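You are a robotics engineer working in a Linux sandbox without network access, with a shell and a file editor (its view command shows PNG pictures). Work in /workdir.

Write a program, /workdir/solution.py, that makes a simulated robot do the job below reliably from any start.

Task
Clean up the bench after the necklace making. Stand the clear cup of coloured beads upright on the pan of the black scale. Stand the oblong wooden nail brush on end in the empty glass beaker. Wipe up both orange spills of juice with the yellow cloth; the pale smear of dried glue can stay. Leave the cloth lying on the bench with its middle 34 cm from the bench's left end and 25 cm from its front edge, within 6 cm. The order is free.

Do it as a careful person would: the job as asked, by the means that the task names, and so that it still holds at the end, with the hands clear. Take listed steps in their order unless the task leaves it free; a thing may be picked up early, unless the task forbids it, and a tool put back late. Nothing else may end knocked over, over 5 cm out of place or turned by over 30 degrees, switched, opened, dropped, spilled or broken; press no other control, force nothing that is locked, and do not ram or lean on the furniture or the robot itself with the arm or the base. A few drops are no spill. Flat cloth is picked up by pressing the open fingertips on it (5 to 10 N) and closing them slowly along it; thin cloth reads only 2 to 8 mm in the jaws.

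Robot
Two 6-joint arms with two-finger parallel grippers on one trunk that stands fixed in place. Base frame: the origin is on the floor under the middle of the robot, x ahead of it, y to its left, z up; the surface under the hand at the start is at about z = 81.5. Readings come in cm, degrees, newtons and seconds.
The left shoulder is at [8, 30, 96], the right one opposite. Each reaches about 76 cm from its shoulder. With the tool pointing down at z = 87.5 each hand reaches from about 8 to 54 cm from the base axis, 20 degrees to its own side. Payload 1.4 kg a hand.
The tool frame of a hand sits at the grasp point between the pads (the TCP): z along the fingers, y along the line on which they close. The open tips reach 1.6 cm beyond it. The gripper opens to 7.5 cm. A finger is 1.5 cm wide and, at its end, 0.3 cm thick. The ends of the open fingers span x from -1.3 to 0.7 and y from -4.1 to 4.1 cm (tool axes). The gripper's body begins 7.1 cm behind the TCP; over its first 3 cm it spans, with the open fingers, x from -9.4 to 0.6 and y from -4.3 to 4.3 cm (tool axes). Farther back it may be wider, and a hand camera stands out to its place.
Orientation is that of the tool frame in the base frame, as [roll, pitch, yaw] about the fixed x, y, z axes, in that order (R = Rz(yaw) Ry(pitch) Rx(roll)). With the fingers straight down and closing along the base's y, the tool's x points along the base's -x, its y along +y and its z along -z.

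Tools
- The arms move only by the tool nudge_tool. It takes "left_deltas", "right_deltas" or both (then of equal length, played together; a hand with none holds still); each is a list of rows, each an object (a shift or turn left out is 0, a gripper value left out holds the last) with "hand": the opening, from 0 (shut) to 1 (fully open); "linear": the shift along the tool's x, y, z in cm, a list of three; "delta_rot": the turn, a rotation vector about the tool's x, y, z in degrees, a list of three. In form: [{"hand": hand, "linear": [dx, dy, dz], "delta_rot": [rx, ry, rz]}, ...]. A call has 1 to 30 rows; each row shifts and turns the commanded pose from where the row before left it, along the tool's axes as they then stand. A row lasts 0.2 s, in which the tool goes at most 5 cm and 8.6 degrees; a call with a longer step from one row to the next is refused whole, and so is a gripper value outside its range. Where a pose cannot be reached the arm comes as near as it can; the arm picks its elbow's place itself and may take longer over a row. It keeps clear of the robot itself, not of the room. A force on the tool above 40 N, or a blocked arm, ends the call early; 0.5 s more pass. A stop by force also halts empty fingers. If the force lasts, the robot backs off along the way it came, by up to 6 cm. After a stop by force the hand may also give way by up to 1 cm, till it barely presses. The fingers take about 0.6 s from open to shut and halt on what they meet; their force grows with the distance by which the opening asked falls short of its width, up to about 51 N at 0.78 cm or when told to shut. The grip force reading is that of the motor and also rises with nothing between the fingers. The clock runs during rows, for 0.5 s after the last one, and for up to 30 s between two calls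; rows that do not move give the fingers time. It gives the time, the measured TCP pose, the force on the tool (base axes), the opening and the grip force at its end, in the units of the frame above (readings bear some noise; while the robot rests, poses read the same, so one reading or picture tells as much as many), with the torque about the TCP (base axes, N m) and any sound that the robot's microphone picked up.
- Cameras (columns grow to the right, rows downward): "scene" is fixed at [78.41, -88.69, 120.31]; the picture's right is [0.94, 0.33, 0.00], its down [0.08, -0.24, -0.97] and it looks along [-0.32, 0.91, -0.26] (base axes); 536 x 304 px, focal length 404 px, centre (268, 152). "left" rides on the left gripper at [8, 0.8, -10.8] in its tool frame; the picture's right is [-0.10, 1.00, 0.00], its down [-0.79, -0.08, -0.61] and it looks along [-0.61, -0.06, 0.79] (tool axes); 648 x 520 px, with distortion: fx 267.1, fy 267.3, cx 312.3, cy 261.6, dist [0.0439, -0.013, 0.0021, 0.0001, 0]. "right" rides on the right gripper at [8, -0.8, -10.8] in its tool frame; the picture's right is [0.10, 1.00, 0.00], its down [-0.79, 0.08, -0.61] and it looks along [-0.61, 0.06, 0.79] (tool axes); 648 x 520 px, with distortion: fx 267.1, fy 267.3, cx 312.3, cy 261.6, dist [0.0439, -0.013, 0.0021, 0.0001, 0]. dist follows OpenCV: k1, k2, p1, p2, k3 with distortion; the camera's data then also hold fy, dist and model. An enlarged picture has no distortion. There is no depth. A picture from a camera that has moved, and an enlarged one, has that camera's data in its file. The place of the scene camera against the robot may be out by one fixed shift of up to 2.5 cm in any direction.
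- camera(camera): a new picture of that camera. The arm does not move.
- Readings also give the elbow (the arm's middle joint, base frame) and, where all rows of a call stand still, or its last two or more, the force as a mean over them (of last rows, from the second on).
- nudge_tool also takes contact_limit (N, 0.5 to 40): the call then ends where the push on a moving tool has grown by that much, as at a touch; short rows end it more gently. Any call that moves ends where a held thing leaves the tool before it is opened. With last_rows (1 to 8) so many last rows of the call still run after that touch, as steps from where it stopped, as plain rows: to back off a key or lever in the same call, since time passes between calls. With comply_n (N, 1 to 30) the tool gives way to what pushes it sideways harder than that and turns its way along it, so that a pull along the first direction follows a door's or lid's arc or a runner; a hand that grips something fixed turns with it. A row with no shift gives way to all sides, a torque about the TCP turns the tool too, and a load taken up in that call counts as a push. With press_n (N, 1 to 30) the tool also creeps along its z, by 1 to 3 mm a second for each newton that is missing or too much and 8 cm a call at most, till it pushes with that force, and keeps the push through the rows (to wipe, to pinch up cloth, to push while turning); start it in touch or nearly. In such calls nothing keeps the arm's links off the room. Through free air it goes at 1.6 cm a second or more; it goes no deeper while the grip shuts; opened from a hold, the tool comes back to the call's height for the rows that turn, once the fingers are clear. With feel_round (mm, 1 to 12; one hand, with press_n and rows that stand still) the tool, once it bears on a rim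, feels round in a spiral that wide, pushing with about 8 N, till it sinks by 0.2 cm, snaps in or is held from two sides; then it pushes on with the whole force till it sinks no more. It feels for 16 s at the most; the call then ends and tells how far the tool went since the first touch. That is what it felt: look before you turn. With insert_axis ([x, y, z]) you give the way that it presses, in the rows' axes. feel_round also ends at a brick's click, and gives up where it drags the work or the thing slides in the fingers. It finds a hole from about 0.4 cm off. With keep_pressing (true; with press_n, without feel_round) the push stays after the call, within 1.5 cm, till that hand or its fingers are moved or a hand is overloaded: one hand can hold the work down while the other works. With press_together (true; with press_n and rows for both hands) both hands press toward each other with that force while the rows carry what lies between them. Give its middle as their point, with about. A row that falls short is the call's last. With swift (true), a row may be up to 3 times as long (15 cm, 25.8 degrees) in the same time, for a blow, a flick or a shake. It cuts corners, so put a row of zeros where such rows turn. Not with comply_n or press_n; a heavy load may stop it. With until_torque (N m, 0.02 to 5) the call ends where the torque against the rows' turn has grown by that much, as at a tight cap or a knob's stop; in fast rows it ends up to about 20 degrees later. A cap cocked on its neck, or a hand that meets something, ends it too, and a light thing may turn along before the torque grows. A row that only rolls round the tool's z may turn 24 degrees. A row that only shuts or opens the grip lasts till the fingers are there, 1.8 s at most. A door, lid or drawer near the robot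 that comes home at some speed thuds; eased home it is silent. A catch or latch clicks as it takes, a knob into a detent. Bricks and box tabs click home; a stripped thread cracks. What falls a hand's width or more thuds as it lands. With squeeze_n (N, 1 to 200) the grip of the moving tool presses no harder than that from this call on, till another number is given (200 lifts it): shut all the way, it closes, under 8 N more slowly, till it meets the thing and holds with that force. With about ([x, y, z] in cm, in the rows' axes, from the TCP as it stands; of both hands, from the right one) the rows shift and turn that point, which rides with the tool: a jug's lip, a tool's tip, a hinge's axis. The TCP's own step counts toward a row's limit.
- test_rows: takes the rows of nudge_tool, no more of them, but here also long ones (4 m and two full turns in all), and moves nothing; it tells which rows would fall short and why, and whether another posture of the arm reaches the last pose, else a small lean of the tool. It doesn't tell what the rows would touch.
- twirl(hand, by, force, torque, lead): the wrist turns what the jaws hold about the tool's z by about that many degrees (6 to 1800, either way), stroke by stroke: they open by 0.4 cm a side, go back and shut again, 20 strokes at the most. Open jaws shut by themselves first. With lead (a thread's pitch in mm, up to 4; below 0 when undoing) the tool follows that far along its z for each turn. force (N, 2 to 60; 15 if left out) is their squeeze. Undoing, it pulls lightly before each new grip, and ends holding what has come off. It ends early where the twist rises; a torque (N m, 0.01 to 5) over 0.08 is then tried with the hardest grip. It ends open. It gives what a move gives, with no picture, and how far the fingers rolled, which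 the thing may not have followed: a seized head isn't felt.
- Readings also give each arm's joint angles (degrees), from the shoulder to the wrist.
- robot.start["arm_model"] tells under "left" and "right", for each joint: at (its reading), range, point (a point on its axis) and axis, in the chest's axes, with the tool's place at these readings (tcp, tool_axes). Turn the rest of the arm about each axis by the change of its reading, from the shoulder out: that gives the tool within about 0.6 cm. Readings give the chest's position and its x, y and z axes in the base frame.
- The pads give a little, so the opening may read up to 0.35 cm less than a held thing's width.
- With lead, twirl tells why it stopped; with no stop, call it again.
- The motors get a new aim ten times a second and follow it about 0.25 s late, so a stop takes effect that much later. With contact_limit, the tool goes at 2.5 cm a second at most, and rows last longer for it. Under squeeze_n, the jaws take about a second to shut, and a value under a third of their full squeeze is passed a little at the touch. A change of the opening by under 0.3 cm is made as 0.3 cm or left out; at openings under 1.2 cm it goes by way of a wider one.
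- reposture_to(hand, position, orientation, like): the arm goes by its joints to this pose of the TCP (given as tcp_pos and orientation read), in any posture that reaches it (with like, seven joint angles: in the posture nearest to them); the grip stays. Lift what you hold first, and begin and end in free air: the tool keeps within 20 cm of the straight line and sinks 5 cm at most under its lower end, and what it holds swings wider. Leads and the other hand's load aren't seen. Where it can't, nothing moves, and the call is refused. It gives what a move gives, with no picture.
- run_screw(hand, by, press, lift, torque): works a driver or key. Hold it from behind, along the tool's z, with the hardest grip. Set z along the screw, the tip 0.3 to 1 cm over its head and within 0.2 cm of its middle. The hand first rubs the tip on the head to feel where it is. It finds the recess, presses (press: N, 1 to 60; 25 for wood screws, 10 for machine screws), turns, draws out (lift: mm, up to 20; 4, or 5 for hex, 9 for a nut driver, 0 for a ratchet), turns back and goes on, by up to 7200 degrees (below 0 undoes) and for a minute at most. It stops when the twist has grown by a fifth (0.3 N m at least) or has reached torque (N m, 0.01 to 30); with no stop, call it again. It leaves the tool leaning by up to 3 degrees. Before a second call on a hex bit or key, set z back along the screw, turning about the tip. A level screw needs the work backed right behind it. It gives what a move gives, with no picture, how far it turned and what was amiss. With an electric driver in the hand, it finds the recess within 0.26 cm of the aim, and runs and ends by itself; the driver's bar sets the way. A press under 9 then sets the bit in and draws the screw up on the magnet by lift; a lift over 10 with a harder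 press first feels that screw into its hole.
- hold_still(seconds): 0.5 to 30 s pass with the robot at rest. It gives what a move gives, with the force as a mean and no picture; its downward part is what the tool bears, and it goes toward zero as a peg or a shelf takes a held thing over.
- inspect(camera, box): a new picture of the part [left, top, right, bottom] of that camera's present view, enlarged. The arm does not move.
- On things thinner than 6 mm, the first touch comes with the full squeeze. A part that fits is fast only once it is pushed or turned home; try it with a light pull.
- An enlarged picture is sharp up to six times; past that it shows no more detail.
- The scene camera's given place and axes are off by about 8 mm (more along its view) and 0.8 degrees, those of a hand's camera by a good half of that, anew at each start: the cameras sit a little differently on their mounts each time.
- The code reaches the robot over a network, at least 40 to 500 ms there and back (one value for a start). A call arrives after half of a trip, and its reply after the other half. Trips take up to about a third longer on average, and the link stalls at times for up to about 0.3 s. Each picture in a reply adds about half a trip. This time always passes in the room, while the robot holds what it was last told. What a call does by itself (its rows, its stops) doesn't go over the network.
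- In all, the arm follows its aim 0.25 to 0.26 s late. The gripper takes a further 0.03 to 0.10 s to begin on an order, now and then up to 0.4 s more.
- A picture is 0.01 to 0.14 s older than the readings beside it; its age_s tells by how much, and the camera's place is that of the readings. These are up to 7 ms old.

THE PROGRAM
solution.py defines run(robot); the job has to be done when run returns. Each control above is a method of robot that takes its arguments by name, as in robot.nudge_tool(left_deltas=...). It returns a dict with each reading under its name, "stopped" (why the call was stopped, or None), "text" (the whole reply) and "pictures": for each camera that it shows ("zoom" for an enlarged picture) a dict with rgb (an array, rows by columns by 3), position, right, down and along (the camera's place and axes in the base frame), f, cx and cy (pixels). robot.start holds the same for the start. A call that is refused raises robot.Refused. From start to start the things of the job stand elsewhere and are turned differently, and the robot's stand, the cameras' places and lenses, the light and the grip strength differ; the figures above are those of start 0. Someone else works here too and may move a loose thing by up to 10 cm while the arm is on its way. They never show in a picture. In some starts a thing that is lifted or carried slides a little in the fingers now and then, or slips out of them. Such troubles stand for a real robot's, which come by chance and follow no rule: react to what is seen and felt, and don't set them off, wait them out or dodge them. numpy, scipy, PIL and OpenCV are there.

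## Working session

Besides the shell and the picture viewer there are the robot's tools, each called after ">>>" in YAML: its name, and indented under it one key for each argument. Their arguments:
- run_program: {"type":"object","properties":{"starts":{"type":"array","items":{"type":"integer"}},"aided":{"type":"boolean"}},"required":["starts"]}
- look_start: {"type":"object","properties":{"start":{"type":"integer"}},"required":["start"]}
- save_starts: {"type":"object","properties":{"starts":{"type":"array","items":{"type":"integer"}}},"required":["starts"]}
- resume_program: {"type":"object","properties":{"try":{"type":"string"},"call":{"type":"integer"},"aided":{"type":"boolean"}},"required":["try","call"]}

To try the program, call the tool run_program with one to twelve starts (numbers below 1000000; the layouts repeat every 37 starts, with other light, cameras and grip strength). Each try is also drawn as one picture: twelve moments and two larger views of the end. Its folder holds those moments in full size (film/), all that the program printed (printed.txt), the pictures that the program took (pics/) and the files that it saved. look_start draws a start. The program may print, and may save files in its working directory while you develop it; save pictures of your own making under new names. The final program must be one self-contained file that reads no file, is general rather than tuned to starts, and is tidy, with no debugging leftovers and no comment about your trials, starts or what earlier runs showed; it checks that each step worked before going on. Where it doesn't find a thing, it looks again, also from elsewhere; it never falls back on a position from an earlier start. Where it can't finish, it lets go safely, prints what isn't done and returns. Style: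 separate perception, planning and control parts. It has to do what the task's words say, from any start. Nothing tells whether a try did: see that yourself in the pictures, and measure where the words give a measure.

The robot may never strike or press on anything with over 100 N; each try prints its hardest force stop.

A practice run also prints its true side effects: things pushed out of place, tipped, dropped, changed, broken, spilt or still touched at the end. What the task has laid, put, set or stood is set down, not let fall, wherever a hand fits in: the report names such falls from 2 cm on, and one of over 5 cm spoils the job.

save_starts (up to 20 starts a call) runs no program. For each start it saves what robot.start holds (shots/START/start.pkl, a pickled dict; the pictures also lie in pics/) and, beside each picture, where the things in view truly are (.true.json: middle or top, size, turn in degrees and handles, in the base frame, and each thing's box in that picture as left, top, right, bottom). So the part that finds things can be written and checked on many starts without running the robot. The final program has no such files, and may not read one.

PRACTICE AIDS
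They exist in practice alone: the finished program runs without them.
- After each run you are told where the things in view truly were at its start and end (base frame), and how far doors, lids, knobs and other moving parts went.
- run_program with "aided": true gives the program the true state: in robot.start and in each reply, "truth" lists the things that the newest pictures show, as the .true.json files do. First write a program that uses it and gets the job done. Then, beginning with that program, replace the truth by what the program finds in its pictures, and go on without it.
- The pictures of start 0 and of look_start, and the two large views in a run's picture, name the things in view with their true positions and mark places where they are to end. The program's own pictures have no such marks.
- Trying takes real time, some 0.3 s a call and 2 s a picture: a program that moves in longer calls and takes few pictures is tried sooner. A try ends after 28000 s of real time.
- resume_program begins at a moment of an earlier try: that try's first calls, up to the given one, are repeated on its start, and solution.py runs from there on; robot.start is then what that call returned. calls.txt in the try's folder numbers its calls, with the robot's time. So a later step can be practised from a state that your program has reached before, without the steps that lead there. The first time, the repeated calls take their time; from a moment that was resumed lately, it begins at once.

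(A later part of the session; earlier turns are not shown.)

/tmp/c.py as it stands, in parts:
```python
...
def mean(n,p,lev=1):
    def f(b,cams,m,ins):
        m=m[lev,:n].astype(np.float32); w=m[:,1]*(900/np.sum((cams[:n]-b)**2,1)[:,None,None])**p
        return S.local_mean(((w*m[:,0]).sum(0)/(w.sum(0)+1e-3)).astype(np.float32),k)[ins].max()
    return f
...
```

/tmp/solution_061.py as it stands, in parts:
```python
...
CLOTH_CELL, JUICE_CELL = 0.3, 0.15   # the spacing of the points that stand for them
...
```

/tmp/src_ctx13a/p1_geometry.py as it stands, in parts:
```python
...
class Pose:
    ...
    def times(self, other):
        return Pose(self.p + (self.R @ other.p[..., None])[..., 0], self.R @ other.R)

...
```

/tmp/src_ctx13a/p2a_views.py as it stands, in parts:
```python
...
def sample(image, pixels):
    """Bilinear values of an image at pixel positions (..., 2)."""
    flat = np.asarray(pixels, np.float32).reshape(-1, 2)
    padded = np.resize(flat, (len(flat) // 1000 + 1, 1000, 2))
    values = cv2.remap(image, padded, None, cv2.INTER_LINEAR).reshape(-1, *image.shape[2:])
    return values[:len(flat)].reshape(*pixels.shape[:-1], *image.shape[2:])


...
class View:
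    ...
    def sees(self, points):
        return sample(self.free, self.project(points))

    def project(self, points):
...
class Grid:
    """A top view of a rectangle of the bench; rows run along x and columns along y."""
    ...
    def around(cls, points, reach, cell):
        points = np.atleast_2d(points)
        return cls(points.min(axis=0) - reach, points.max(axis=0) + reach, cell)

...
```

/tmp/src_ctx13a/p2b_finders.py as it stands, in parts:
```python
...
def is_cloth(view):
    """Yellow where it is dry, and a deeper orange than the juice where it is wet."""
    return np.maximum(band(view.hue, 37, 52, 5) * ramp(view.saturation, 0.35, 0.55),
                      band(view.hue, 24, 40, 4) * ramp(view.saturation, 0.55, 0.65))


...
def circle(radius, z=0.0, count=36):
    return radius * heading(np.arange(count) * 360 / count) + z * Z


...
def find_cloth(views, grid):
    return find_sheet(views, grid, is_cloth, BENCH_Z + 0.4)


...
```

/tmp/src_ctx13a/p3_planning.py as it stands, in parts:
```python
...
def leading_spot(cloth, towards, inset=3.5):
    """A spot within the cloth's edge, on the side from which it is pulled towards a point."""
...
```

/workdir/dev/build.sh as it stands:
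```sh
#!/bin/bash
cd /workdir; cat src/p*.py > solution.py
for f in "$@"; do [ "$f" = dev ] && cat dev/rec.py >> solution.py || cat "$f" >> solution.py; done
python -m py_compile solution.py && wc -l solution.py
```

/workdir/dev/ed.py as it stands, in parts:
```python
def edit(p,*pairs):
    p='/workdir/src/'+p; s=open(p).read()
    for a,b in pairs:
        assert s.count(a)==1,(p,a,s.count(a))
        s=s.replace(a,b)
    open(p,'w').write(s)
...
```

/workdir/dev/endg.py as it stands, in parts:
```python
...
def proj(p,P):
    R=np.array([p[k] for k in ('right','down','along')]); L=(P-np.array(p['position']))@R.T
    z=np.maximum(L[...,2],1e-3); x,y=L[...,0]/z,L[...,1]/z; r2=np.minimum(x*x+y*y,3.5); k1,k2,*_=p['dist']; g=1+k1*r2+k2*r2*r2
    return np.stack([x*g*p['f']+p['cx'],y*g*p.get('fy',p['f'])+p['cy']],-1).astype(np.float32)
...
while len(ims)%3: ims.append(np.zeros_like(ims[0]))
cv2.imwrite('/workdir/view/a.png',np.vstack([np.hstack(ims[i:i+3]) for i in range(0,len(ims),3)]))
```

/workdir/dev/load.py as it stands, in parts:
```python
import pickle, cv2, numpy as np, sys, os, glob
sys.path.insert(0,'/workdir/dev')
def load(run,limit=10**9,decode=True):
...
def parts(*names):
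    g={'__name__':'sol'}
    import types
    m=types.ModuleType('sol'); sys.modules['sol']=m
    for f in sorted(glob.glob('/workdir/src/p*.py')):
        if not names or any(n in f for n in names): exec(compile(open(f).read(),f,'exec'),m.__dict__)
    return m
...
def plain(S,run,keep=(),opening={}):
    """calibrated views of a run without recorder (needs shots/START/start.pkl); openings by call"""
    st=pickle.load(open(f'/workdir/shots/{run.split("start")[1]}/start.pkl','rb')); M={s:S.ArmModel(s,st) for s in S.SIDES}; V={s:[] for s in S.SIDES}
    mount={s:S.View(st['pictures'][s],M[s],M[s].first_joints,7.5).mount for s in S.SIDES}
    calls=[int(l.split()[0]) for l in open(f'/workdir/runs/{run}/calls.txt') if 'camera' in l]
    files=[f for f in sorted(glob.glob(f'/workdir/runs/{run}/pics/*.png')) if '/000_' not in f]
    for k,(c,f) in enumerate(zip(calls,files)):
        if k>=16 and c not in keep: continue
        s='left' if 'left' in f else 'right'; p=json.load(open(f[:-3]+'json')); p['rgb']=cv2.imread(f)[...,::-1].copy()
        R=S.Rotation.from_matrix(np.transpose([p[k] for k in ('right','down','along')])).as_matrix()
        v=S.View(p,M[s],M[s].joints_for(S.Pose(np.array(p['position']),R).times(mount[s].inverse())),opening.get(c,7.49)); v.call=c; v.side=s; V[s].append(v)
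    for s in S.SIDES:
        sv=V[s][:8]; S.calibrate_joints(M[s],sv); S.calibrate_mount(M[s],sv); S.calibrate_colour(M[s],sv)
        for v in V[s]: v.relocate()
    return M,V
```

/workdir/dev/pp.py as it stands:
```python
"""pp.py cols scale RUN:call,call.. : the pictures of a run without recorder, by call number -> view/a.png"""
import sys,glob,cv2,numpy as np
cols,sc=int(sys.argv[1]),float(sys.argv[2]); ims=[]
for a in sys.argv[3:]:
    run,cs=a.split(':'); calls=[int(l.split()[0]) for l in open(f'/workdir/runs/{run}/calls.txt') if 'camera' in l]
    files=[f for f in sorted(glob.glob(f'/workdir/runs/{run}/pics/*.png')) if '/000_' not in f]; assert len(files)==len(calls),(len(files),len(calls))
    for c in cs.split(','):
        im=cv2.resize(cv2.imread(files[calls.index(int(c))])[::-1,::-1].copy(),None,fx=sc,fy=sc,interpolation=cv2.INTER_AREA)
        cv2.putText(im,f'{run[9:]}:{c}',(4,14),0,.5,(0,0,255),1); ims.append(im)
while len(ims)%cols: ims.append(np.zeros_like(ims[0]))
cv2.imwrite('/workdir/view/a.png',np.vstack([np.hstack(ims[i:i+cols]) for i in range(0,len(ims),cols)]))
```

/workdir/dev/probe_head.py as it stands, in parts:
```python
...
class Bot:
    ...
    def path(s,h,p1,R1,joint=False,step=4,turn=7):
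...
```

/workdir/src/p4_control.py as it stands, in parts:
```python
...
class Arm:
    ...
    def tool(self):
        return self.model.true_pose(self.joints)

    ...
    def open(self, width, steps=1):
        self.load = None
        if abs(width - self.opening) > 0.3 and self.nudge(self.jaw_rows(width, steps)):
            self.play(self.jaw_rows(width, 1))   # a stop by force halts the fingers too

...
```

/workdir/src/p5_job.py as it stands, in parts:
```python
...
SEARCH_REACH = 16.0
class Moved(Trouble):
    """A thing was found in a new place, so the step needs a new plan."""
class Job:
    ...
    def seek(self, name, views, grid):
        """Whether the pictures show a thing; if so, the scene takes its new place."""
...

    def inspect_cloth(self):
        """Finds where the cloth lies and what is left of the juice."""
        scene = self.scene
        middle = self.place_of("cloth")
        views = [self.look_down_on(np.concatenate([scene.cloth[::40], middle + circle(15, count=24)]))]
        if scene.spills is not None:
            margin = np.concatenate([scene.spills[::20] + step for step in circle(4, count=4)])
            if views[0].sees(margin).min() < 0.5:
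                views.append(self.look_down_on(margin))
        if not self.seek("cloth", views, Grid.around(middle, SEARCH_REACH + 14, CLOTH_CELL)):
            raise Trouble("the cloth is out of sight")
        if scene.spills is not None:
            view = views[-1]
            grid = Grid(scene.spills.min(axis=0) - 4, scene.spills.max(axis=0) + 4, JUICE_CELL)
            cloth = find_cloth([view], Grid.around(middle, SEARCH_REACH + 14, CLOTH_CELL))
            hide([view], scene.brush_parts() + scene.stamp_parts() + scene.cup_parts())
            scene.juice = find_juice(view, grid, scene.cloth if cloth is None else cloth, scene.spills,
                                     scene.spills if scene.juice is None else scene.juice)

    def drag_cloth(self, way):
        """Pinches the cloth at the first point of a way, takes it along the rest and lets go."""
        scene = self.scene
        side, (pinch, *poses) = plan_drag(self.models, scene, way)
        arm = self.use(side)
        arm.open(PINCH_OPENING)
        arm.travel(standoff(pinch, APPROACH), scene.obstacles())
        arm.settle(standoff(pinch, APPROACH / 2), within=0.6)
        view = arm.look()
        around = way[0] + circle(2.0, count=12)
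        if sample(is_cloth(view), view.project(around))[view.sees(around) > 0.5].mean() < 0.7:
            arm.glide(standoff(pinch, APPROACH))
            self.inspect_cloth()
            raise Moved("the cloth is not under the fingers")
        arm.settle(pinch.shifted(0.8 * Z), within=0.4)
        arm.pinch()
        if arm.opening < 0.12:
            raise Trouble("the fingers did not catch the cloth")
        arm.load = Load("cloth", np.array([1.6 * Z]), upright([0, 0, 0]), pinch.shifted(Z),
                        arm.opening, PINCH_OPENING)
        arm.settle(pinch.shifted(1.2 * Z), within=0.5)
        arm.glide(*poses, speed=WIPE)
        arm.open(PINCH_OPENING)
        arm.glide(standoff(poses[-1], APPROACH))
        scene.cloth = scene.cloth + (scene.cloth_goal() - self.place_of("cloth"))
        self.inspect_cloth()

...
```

```bash
cd /workdir && for d in runs/062_*; do echo "== $d: $(cat $d/printed.txt | cut -c1-150 | paste -sd'|')"; done; python3 dev/endg.py 062; cp view/a.png view/b.png
cat > dev/endb.py <<'EOF'
"""endb.py RUN:x,y ... : the end survey's three best pictures of the place (x, y, 87), cropped -> view/a.png"""
import sys,glob,json,cv2,numpy as np
rows=[]
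for a in sys.argv[1:]:
    run,xy=a.split(':'); P=np.array([*map(float,xy.split(',')),87.0]); c=[]
    for f in [f for f in sorted(glob.glob(f'/workdir/runs/{run}/pics/*.png')) if '/000_' not in f][-16:]:
        p=json.load(open(f[:-3]+'json')); L=(P-p['position'])@np.array([p[k] for k in('right','down','along')]).T
        if L[2]<5: continue
        u=L[:2]/L[2]*p['f']*1.02+[p['cx'],p['cy']]
        if not(40<u[0]<608 and 40<u[1]<340): continue
        r=int(11/L[2]*p['f']); im=cv2.getRectSubPix(cv2.imread(f),(2*r,2*r),tuple(u))[::-1,::-1]
        im=cv2.resize(im,(240,240),interpolation=cv2.INTER_CUBIC); s=(im.max(-1)>80).mean()
        cv2.putText(im,f'{run[9:]} {f[-13:-4]}',(4,14),0,.45,(0,0,255),1); c.append((-s,f,im))
    ims=[x[2] for x in sorted(c,key=lambda x:x[:2])[:5]]
    rows.append(np.hstack(ims+[np.zeros((240,240,3),np.uint8)]*(5-len(ims))))
cv2.imwrite('/workdir/view/a.png',np.vstack(rows))
EOF
python3 dev/endb.py 062_start200026:23.3,-12.4 062_start200029:27.5,-19.2 062_start200030:30.8,-19.7; grep camera runs/062_start200025/calls.txt | cut -d' ' -f1,2 | paste -sd',' | cut -c150-420
```

```text
== runs/062_start200024: Planning anew: the brush has moved.
== runs/062_start200025: Looking again: the left arm stopped: stopped in row 11 (left hand): the held thing left the tool; the commanded pose is now the measured one.
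== runs/062_start200026: Planning anew: the cloth is not under the fingers.|Planning anew: the cloth is not under the fingers.
== runs/062_start200027: 
== runs/062_start200028: 
== runs/062_start200029: 
== runs/062_start200030: 
== runs/062_start200031: 
== runs/062_start200032: 
== runs/062_start200033: 
== runs/062_start200034: 
== runs/062_start200035: 
52 95.0,57 107.4,59 111.6,70 134.5,72 137.0,74 139.6,76 142.1,78 144.4,80 147.4,82 150.0,84 153.0,87 157.4,89 160.0,91 162.5,93 165.1,95 167.4,97 170.3,99 172.7,101 175.6,106 192.5,108 196.2,112 204.0,115 214.6,117 217.1,121 223.1,128 236.7,131 247.9,133 250.6,137 258.6,
```

View /workdir/view/a.png

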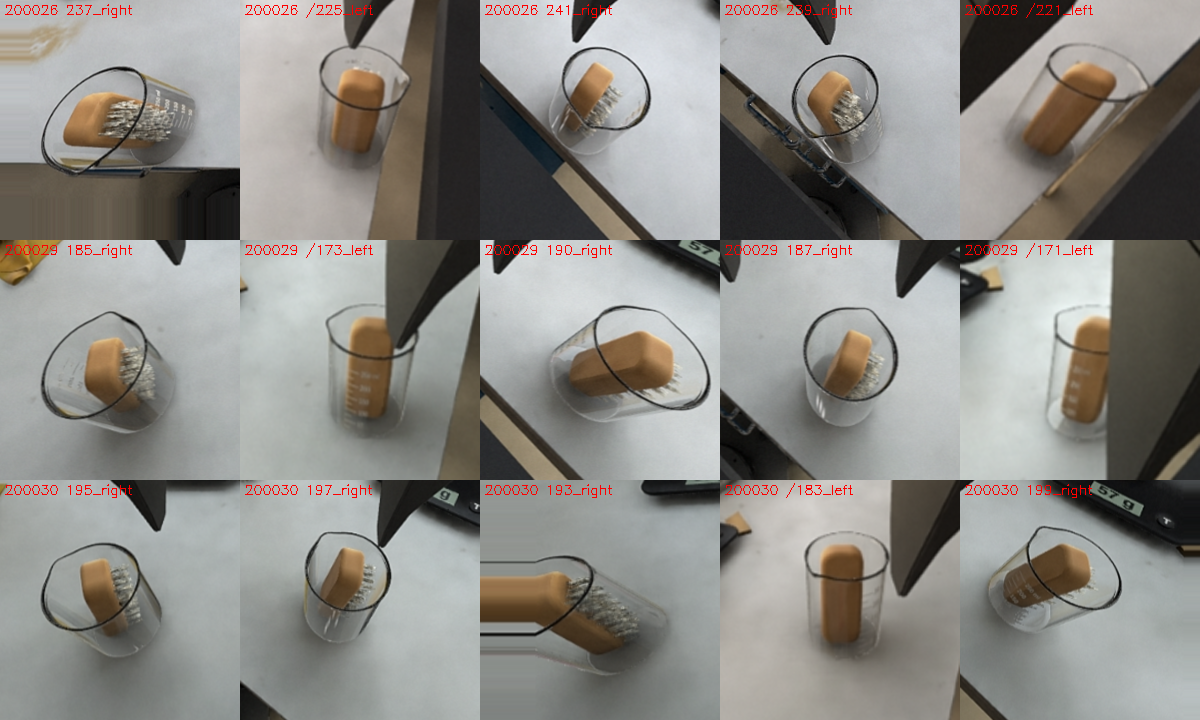

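View /workdir/view/b.png

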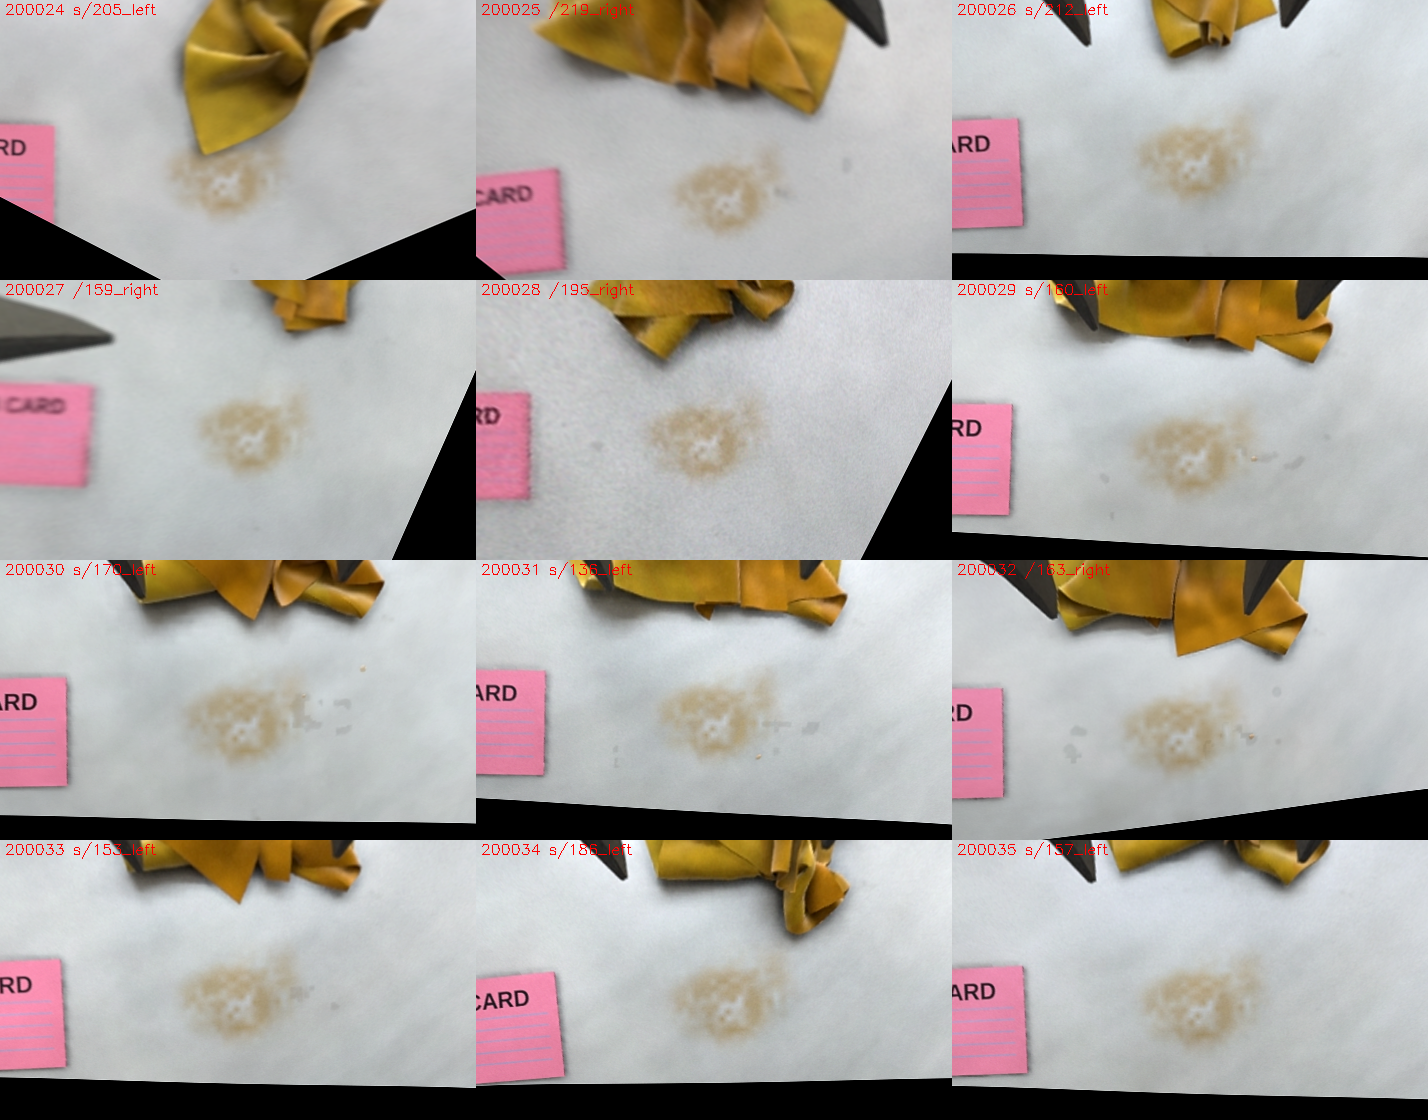

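```bash
cd /workdir; grep camera runs/062_start200026/calls.txt | cut -d' ' -f1,2 | paste -sd',' | cut -c180-600; grep -n "def find_juice" -A32 src/p2b_finders.py; grep -n "def is_juice" -A12 src/p2*.py
```

```text
14.9,66 123.8,72 132.0,79 144.7,82 149.7,84 152.9,89 160.3,110 225.8,115 238.8,134 308.6,139 321.4,143 332.7,147 344.6,151 356.2,155 368.7,169 409.8,173 420.8,178 430.3,180 432.7,182 435.1,184 437.2,186 439.4,188 442.1,190 444.3,192 447.1,195 451.4,197 453.8,199 456.1,201 458.3,203 460.4,205 463.2,207 465.4,209 468.2
512:def find_juice(view, grid, cloth, spills, earlier):
513-    """The points that show juice, and those of `earlier` that the cloth or anything else hides.
514-
515-    Specks that the cloth has smeared about are as pale as the glue, but much smaller.
516-    """
517-    points = grid.points(BENCH_Z)
518-    plain, weight = top_view([view], is_juice, grid, BENCH_Z)
519-    tint, _ = top_view([view], warmth, grid, BENCH_Z)
520-    bare = (weight > 0.05) & (cKDTree(cloth).query(points, distance_upper_bound=1.2)[0] > 1.2)
521-    tint -= np.median(tint[bare])
522-    _, labels, stats, _ = cv2.connectedComponentsWithStats((tint > 0.045).astype(np.uint8))
523-    specks = (tint > 0.08) & (stats[labels, cv2.CC_STAT_AREA] * grid.cell ** 2 < 6)
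524-    near = cKDTree(spills).query(points)[0] < 4
525-    hidden = grid.read(bare.astype(np.float32), earlier) < 0.5
526-    return np.concatenate([points[bare & near & (specks | (plain > 0.4))], earlier[hidden]])
src/p2b_finders.py:26:def is_juice(view):
src/p2b_finders.py-27-    """Plywood and dried glue are yellower than this."""
src/p2b_finders.py-28-    return is_orange(view) * ramp(view.hue, 34.5, 31.5)
src/p2b_finders.py-29-
src/p2b_finders.py-30-
src/p2b_finders.py-31-def is_cloth(view):
src/p2b_finders.py-32-    """Yellow where it is dry, and a deeper orange than the juice where it is wet."""
src/p2b_finders.py-33-    return np.maximum(band(view.hue, 37, 52, 5) * ramp(view.saturation, 0.35, 0.55),
src/p2b_finders.py-34-                      band(view.hue, 24, 40, 4) * ramp(view.saturation, 0.55, 0.65))
src/p2b_finders.py-35-
src/p2b_finders.py-36-
src/p2b_finders.py-37-def is_card(view):
src/p2b_finders.py-38-    return band(view.hue, 328, 348, 8) * ramp(view.saturation, 0.12, 0.25) * ramp(view.value, 0.4, 0.6)
```

```bash
cd /workdir && python3 dev/pp.py 4 0.55 062_start200025:59,74,108,133 062_start200026:134,139,143,147,151,155,169,173
```

```text
(no output)
```

View /workdir/view/a.png

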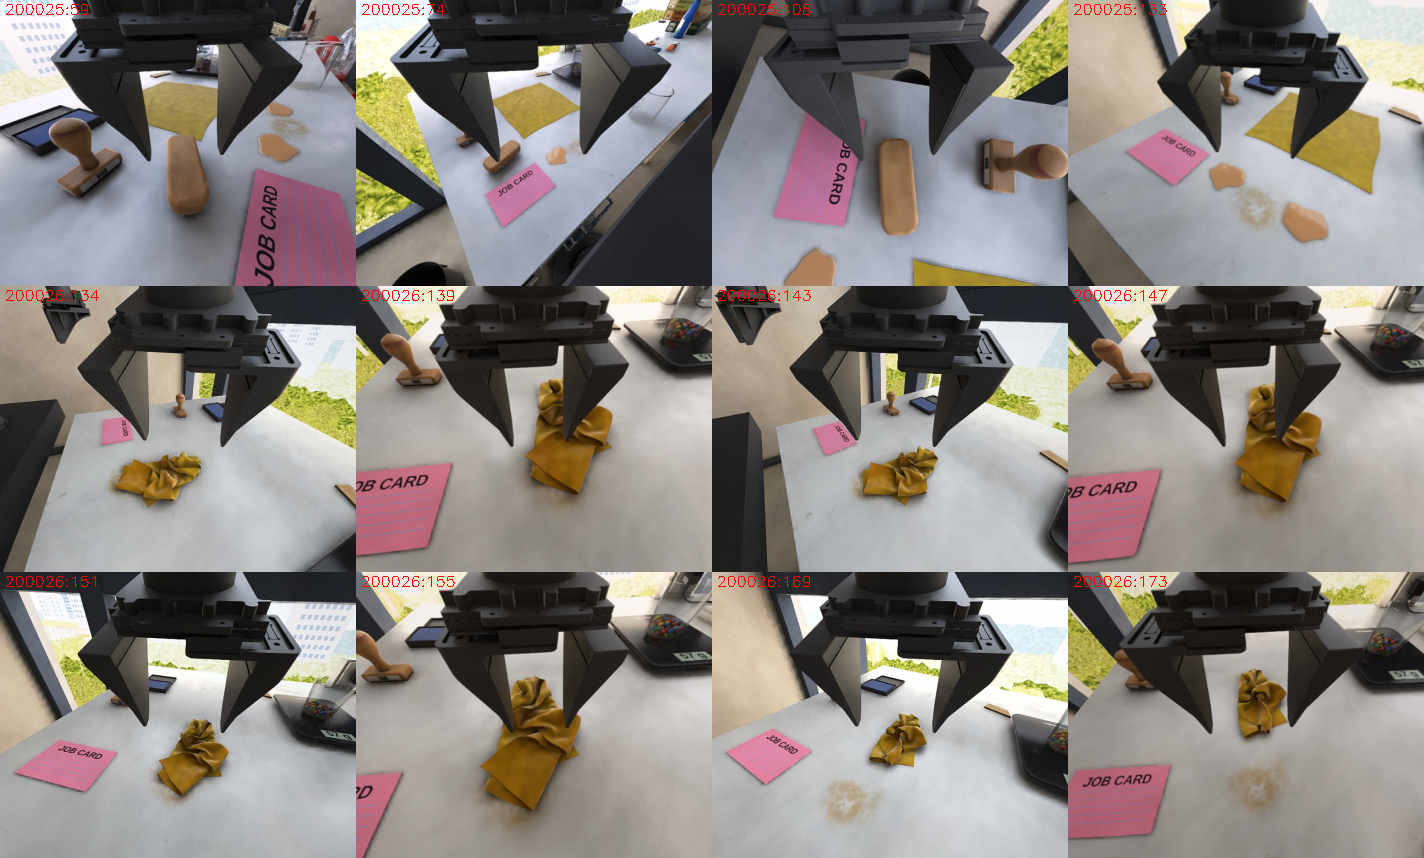

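>>> save_starts:
  starts: [200026]

```text
shots/200026: start.pkl, pics/000_scene.true.json, pics/000_right.true.json, pics/000_left.true.json
```

```bash
cd /workdir && grep -n "def find_cloth" -A16 src/p2b_finders.py; grep -n "def top_view" -A22 src/p2a_views.py; grep -h "not under" runs/*/printed.txt | wc -l; grep -c "not under" runs/*/printed.txt | grep -v ":0"
```

```text
492:def find_cloth(views, grid):
493-    return find_sheet(views, grid, is_cloth, BENCH_Z + 0.4)
494-
495-
496-def find_card(views, grid):
497-    """The pose of the job card, with x along it. None unless it shows from edge to edge."""
498-    points = find_sheet(views, grid, is_card, BENCH_Z)
499-    if points is None:
500-        return None
501-    middle, sides, turn = cv2.minAreaRect(points[:, :2].astype(np.float32))
502-    whole = np.abs(np.sort(sides) - [CARD_WIDTH, CARD_LENGTH]).max() < 1.5
503-    return on_bench([*middle, turn + 90 * (sides[0] < sides[1])]) if whole else None
504-
505-
506-def warmth(view):
507-    """How far the colour leans from grey towards orange; pink does not count."""
508-    red, green, blue = cv2.split(cv2.GaussianBlur(view.balanced, (0, 0), 0.7))
4
runs/041_start85123/printed.txt:1
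runs/045_start23/printed.txt:1
runs/062_start200026/printed.txt:2
```

```bash
cd /workdir && grep -n "def find_sheet" -A10 src/p2b_finders.py; grep -n "def top_view" -A22 src/p*.py | cut -d- -f3- ; cat > /tmp/c.py <<'EOF'
import sys; sys.path.insert(0,'/workdir/dev')
from load import *
S=parts('p1','p2','p3')
M,V=plain(S,'062_start200026',keep=(134,139,143,147,151,155,169,173),opening={139:5.0,147:5.0,155:5.0})
v={x.call:x for s in V for x in V[s]}
for c in (134,139,143,147,151,155): print(c,v[c].side,v[c].tool.times(v[c].mount).p)
grid=S.Grid.around(np.array([42,6,81.5]),30,S.CLOTH_CELL); goal=np.array([45,6,81.5]); ims=[]
for cs in ((134,),(143,),(139,),(139,143),(151,),(147,151)):
    cl=S.find_cloth([v[c] for c in cs],grid); spot=S.leading_spot(cl,goal); ar=spot+S.circle(2.0,count=12)
    sh=[S.sample(S.is_cloth(v[c]),v[c].project(ar))[v[c].sees(ar)>0.5].mean() for c in (139,147,151,155)]
    print(cs,len(cl)*.09,cl.mean(0),spot,np.array(sh))
    im=np.full((400,400,3),255,np.uint8)
    f=lambda p:(int(200-(p[1]-6)*12),int(200-(p[0]-42)*12))
    for p in cl: cv2.circle(im,f(p),2,(0,180,220),-1)
    cv2.circle(im,f(spot),24,(255,0,0),1); cv2.circle(im,f(goal),3,(0,160,0),-1); cv2.putText(im,str(cs),(4,14),0,.5,(0,0,255),1); ims.append(im)
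cv2.imwrite('/workdir/view/a.png',np.vstack([np.hstack(ims[:3]),np.hstack(ims[3:])]))
EOF
python3 /tmp/c.py
```

```text
485:def find_sheet(views, grid, feature, z):
486-    """The points of the bench that a large flat thing of one colour covers."""
487-    mask = (top_view(views, feature, grid, z)[0] > 0.5).astype(np.uint8)
488-    found = patches(cv2.morphologyEx(mask, cv2.MORPH_CLOSE, disc(0.7 / grid.cell)), grid)
489-    return found[0] if found and len(found[0]) * grid.cell ** 2 > 50 else None
490-
491-
492-def find_cloth(views, grid):
493-    return find_sheet(views, grid, is_cloth, BENCH_Z + 0.4)
494-
495-
src/p2b_finders.py:78:def top_view(views, feature, grid, z):
    """A feature's mean over the views at the height z, near views counting more, and its weight."""
    points = grid.points(z)
    total, weight = np.zeros((2, *grid.shape), np.float32)
    for view in views:
        pixels = view.project(points)
        share = sample(view.free, pixels) * 900 / np.sum((points - view.camera.p) ** 2, axis=-1)
        total += share * sample(feature(view), pixels)
        weight += share
    return total / (weight + 1e-3), weight


def mean_at(views, feature, points):
    """A feature's mean at a set of points, or each set of a stack, over the views that show them."""
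    seen = np.array([view.sees(points) for view in views])
    values = np.array([sample(feature(view), view.project(points)) for view in views])
    return np.sum(seen * values, axis=(0, -1)) / (seen.sum(axis=(0, -1)) + 1)


def local_mean(image, kernel):
    kernel = kernel.astype(np.float32)
    return cv2.filter2D(image, -1, kernel / kernel.sum(), borderType=cv2.BORDER_CONSTANT)

134 right [ 35.68 -12.66 108.01]
139 left [27.29 10.76 98.15]
143 right [ 26.14  -7.79 107.56]
147 left [27.71 10.39 98.67]
151 right [ 20.23   4.82 104.24]
155 left [29.02  6.08 98.49]
(134,) 144.81 [39.96  7.51 81.5 ] [45.3  7.2 81.5] [0.78 0.83 0.93 0.9 ]
(143,) 144.0 [40.24  7.31 81.5 ] [45.   6.9 81.5] [0.96 0.88 1.   1.  ]
(139,) 96.92999999999999 [38.99  6.49 81.5 ] [35.7  7.5 81.5] [1. 1. 1. 1.]
(139, 143) 131.04 [39.82  6.08 81.5 ] [42.3  6.3 81.5] [1.   1.   0.98 0.98]
(151,) 145.79999999999998 [40.78  6.58 81.5 ] [45.6  6.6 81.5] [0.92 0.91 0.92 0.97]
(147, 151) 141.03 [40.19  5.78 81.5 ] [43.5  6.  81.5] [1.   1.   0.99 0.97]
```

View /workdir/view/a.png

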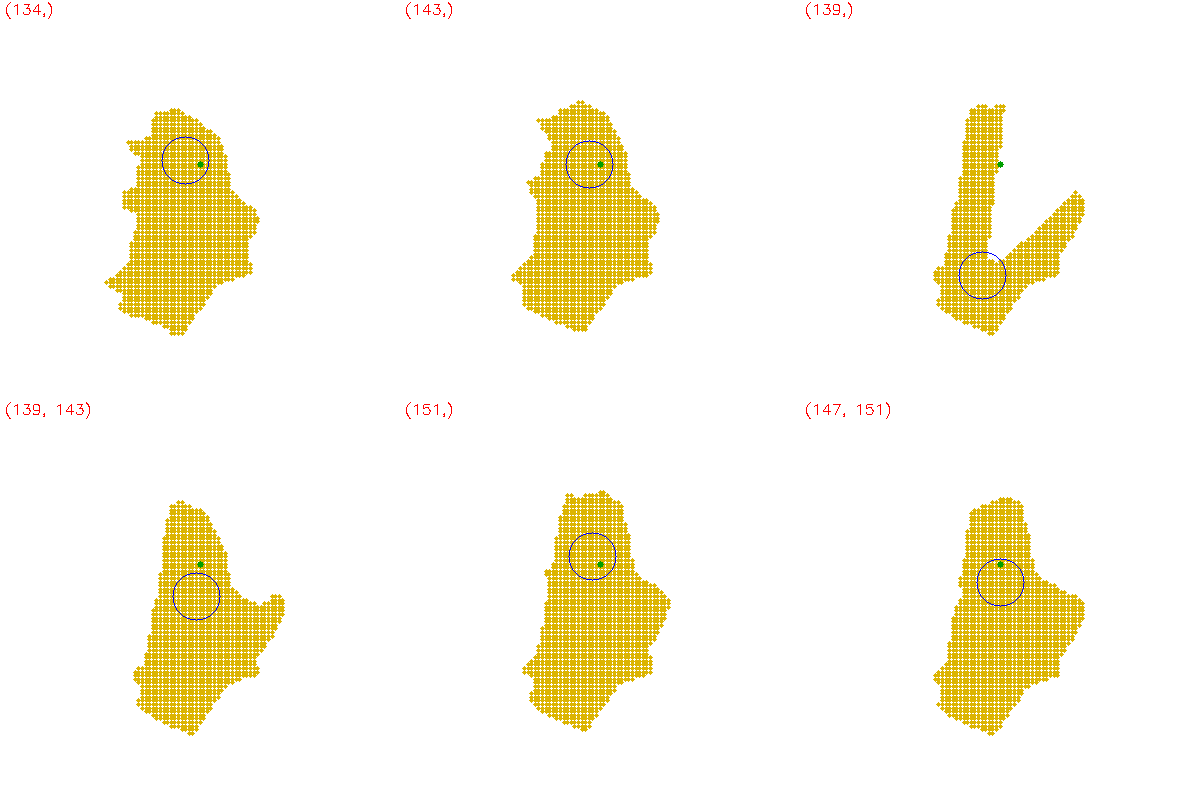

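```bash
cd /workdir && python3 - <<'EOF'
import sys; sys.path.insert(0,'/workdir/dev')
from ed import edit
edit('p5_job.py',
 ('''    def inspect_cloth(self):
        """Finds where the cloth lies and what is left of the juice."""
''','''    def inspect_cloth(self, *close_ups):
        """Finds where the cloth lies and what is left of the juice."""
'''),
 ('''        if not self.seek("cloth", views, Grid.around(middle, SEARCH_REACH + 14, CLOTH_CELL)):
''','''        around = Grid.around(middle, SEARCH_REACH + 14, CLOTH_CELL)
        if not self.seek("cloth", [*views, *close_ups], around):
'''),
 ('''            cloth = find_cloth([view], Grid.around(middle, SEARCH_REACH + 14, CLOTH_CELL))
''','''            cloth = find_cloth([view], around)
'''),
 ('''            self.inspect_cloth()
            raise Moved("the cloth is not under''','''            self.inspect_cloth(view)
            raise Moved("the cloth is not under'''))
EOF
grep camera runs/062_start200032/calls.txt | cut -d' ' -f1,2 | paste -sd',' | cut -c230-420
cat > solution.py <<'EOF'
def run(robot):
    for k in range(3):
        robot.inspect(camera="right", box=[204, 40, 444, 232])
        if k < 2:
            for _ in range(2):
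                robot.hold_still(seconds=30)
EOF
python3 dev/pp.py 2 1 062_start200032:$(grep camera runs/062_start200032/calls.txt | cut -d' ' -f1 | tail -18 | head -2 | paste -sd,)
```

```text
95 199.3,99 212.0,101 215.4,105 223.0,125 285.9,129 297.6,133 306.3,135 308.9,137 311.6,139 314.0,141 316.4,143 319.6,145 322.0,147 325.1,150 329.7,152 332.4,154 335.0,156 337.5,158 339.9,160
```

View /workdir/view/a.png

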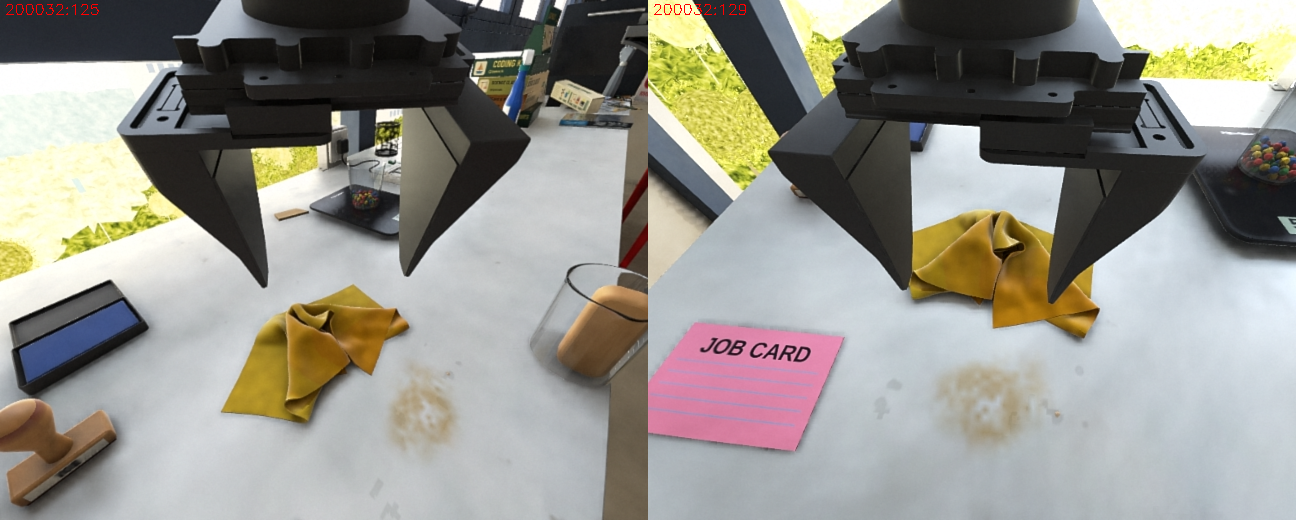

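>>> resume_program:
  try: "062_start200032"
  call: 129

```text
start 200032: the program ran to its end; ended at 422 s after 7 calls; force stops 0; side effects: none; picture: runs/064_start200032/film.png
truly, at the start (base frame, cm): bead cup middle [36.0, -39.2, 85.8], turned -159.0 degrees; kitchen scale pan top [61.8, -38.0, 83.3], turned -90.0 degrees; nail brush middle [43.7, 8.1, 83.2], turned -40.0 degrees; lab beaker middle [23.6, -21.3, 86.2], turned -75.0 degrees; cleaning cloth middle [56.2, -9.2, 81.6], its own corners [[43.9, 3.4, 81.6], [43.5, -20.5, 81.7], [67.7, -21.2, 81.6], [68.1, 2.7, 81.6]], 100% lying open; long workbench top [56.0, -60.0, 81.5], turned -90.0 degrees; kitchen scale tare button middle [51.4, -43.5, 83.4], slid to -0.0 (shut 0.0, open 0.2); rubber stamp middle [53.0, 15.0, 85.4], turned -90.0 degrees; index card middle [32.0, 12.0, 81.6], turned -90.0 degrees; kitchen scale middle [60.0, -38.0, 82.4], turned -90.0 degrees; plywood offcut middle [52.0, -49.0, 81.8], turned -40.0 degrees; plywood offcut middle [73.0, -27.0, 81.8], turned -110.0 degrees; ink pad middle [70.0, 11.0, 82.3], turned -90.0 degrees; left spring contact middle [61.1, -58.2, 84.1], slid to -0.0 (shut 0.0, open 0.4); right spring contact middle [61.1, -61.8, 84.1], slid to -0.0 (shut 0.0, open 0.4); battery charger middle [66.0, -60.0, 82.9], turned -90.0 degrees
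truly, at the end (base frame, cm): bead cup middle [60.9, -37.8, 87.6], turned 178.0 degrees; kitchen scale pan top [61.8, -38.0, 83.3], turned -90.0 degrees; nail brush middle [22.8, -21.1, 86.7], turned -15.0 degrees; lab beaker middle [23.4, -21.3, 86.2], turned -76.0 degrees; cleaning cloth middle [44.5, -6.6, 82.3], its own corners [[39.9, -5.2, 81.6], [37.9, -6.6, 81.6], [48.0, -16.7, 81.6], [46.7, 5.2, 81.6]], 38% lying open; long workbench top [56.0, -60.0, 81.5], turned -90.0 degrees; index card middle [32.0, 12.0, 81.6], turned -90.0 degrees; rubber stamp middle [53.0, 15.0, 85.4], turned -90.0 degrees; ink pad middle [70.0, 11.0, 82.3], turned -90.0 degrees; kitchen scale middle [60.0, -38.0, 82.4], turned -90.0 degrees; kitchen scale tare button middle [51.4, -43.5, 83.4], slid to -0.0 (shut 0.0, open 0.2); plywood offcut middle [73.0, -27.0, 81.8], turned -110.0 degrees
truly, parts that move: kitchen scale tare button slides from 0 (shut) to 2 (open) mm: -0 at the start, -0 to -0 on the way, -0 at the end; left spring contact slides from 0 (shut) to 4 (open) mm: -0 at the start, -0 to -0 on the way, -0 at the end; right spring contact slides from 0 (shut) to 4 (open) mm: -0 at the start, -0 to -0 on the way, -0 at the end; charger switch turns from -12 (shut) to 12 (open) degrees: -12 at the start, -12 to -12 on the way, -12 at the end
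```

```bash
cd /workdir && dev/build.sh && d=$(ls -d runs/*_start200032 | tail -1) && echo $d && ls $d/pics | tail -8 && python3 - <<EOF
import cv2,glob,numpy as np
fs=[f for f in sorted(glob.glob('$d/pics/*.png')) if 'zoom' in f][-3:]
ims=[cv2.imread(f)[::-1,::-1] for f in fs]; print([i.shape for i in ims])
cv2.imwrite('view/a.png',np.hstack([ims[0],ims[-1]]))
EOF
```

```text
2199 solution.py
runs/064_start200032
164_right.json
164_right.png
165_zoom.json
165_zoom.png
170_zoom.json
170_zoom.png
175_zoom.json
175_zoom.png
[(520, 648, 3), (520, 648, 3), (520, 648, 3)]
```

View /workdir/view/a.png

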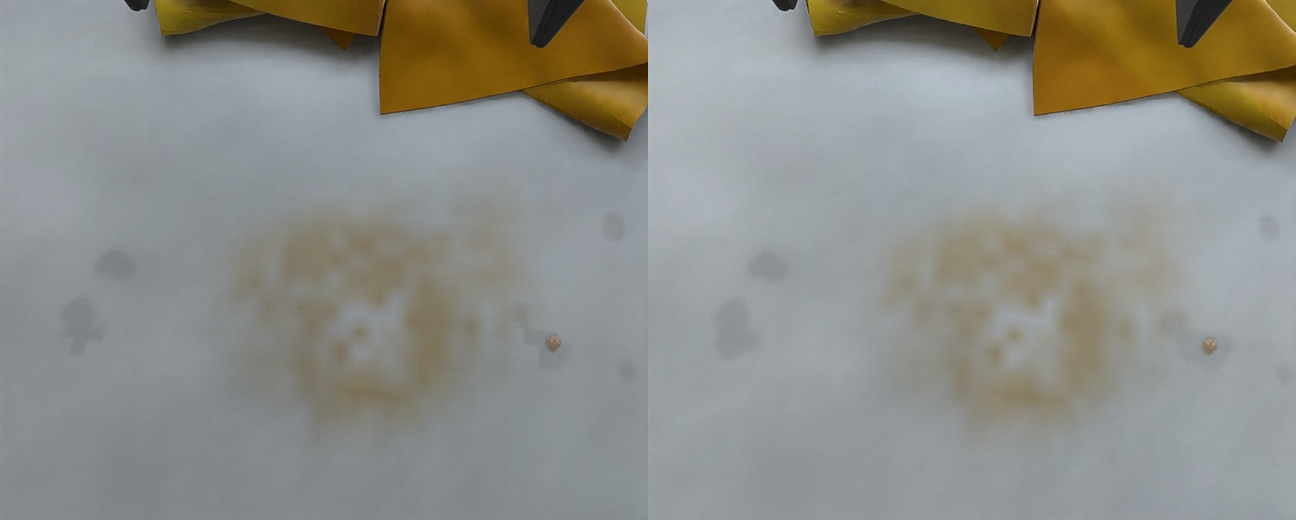

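```bash
cd /workdir && dev/build.sh && diff /tmp/solution_061.py solution.py; cp solution.py /tmp/solution_065.py; awk 'length>105' solution.py | wc -l; python3 -m pyflakes solution.py 2>&1 | head
```

```text
2199 solution.py
2088c2088
<     def inspect_cloth(self):
---
>     def inspect_cloth(self, *close_ups):
2097c2097,2098
<         if not self.seek("cloth", views, Grid.around(middle, SEARCH_REACH + 14, CLOTH_CELL)):
---
>         around = Grid.around(middle, SEARCH_REACH + 14, CLOTH_CELL)
>         if not self.seek("cloth", [*views, *close_ups], around):
2102c2103
<             cloth = find_cloth([view], Grid.around(middle, SEARCH_REACH + 14, CLOTH_CELL))
---
>             cloth = find_cloth([view], around)
2119c2120
<             self.inspect_cloth()
---
>             self.inspect_cloth(view)
0
python3.13: No module named pyflakes
```

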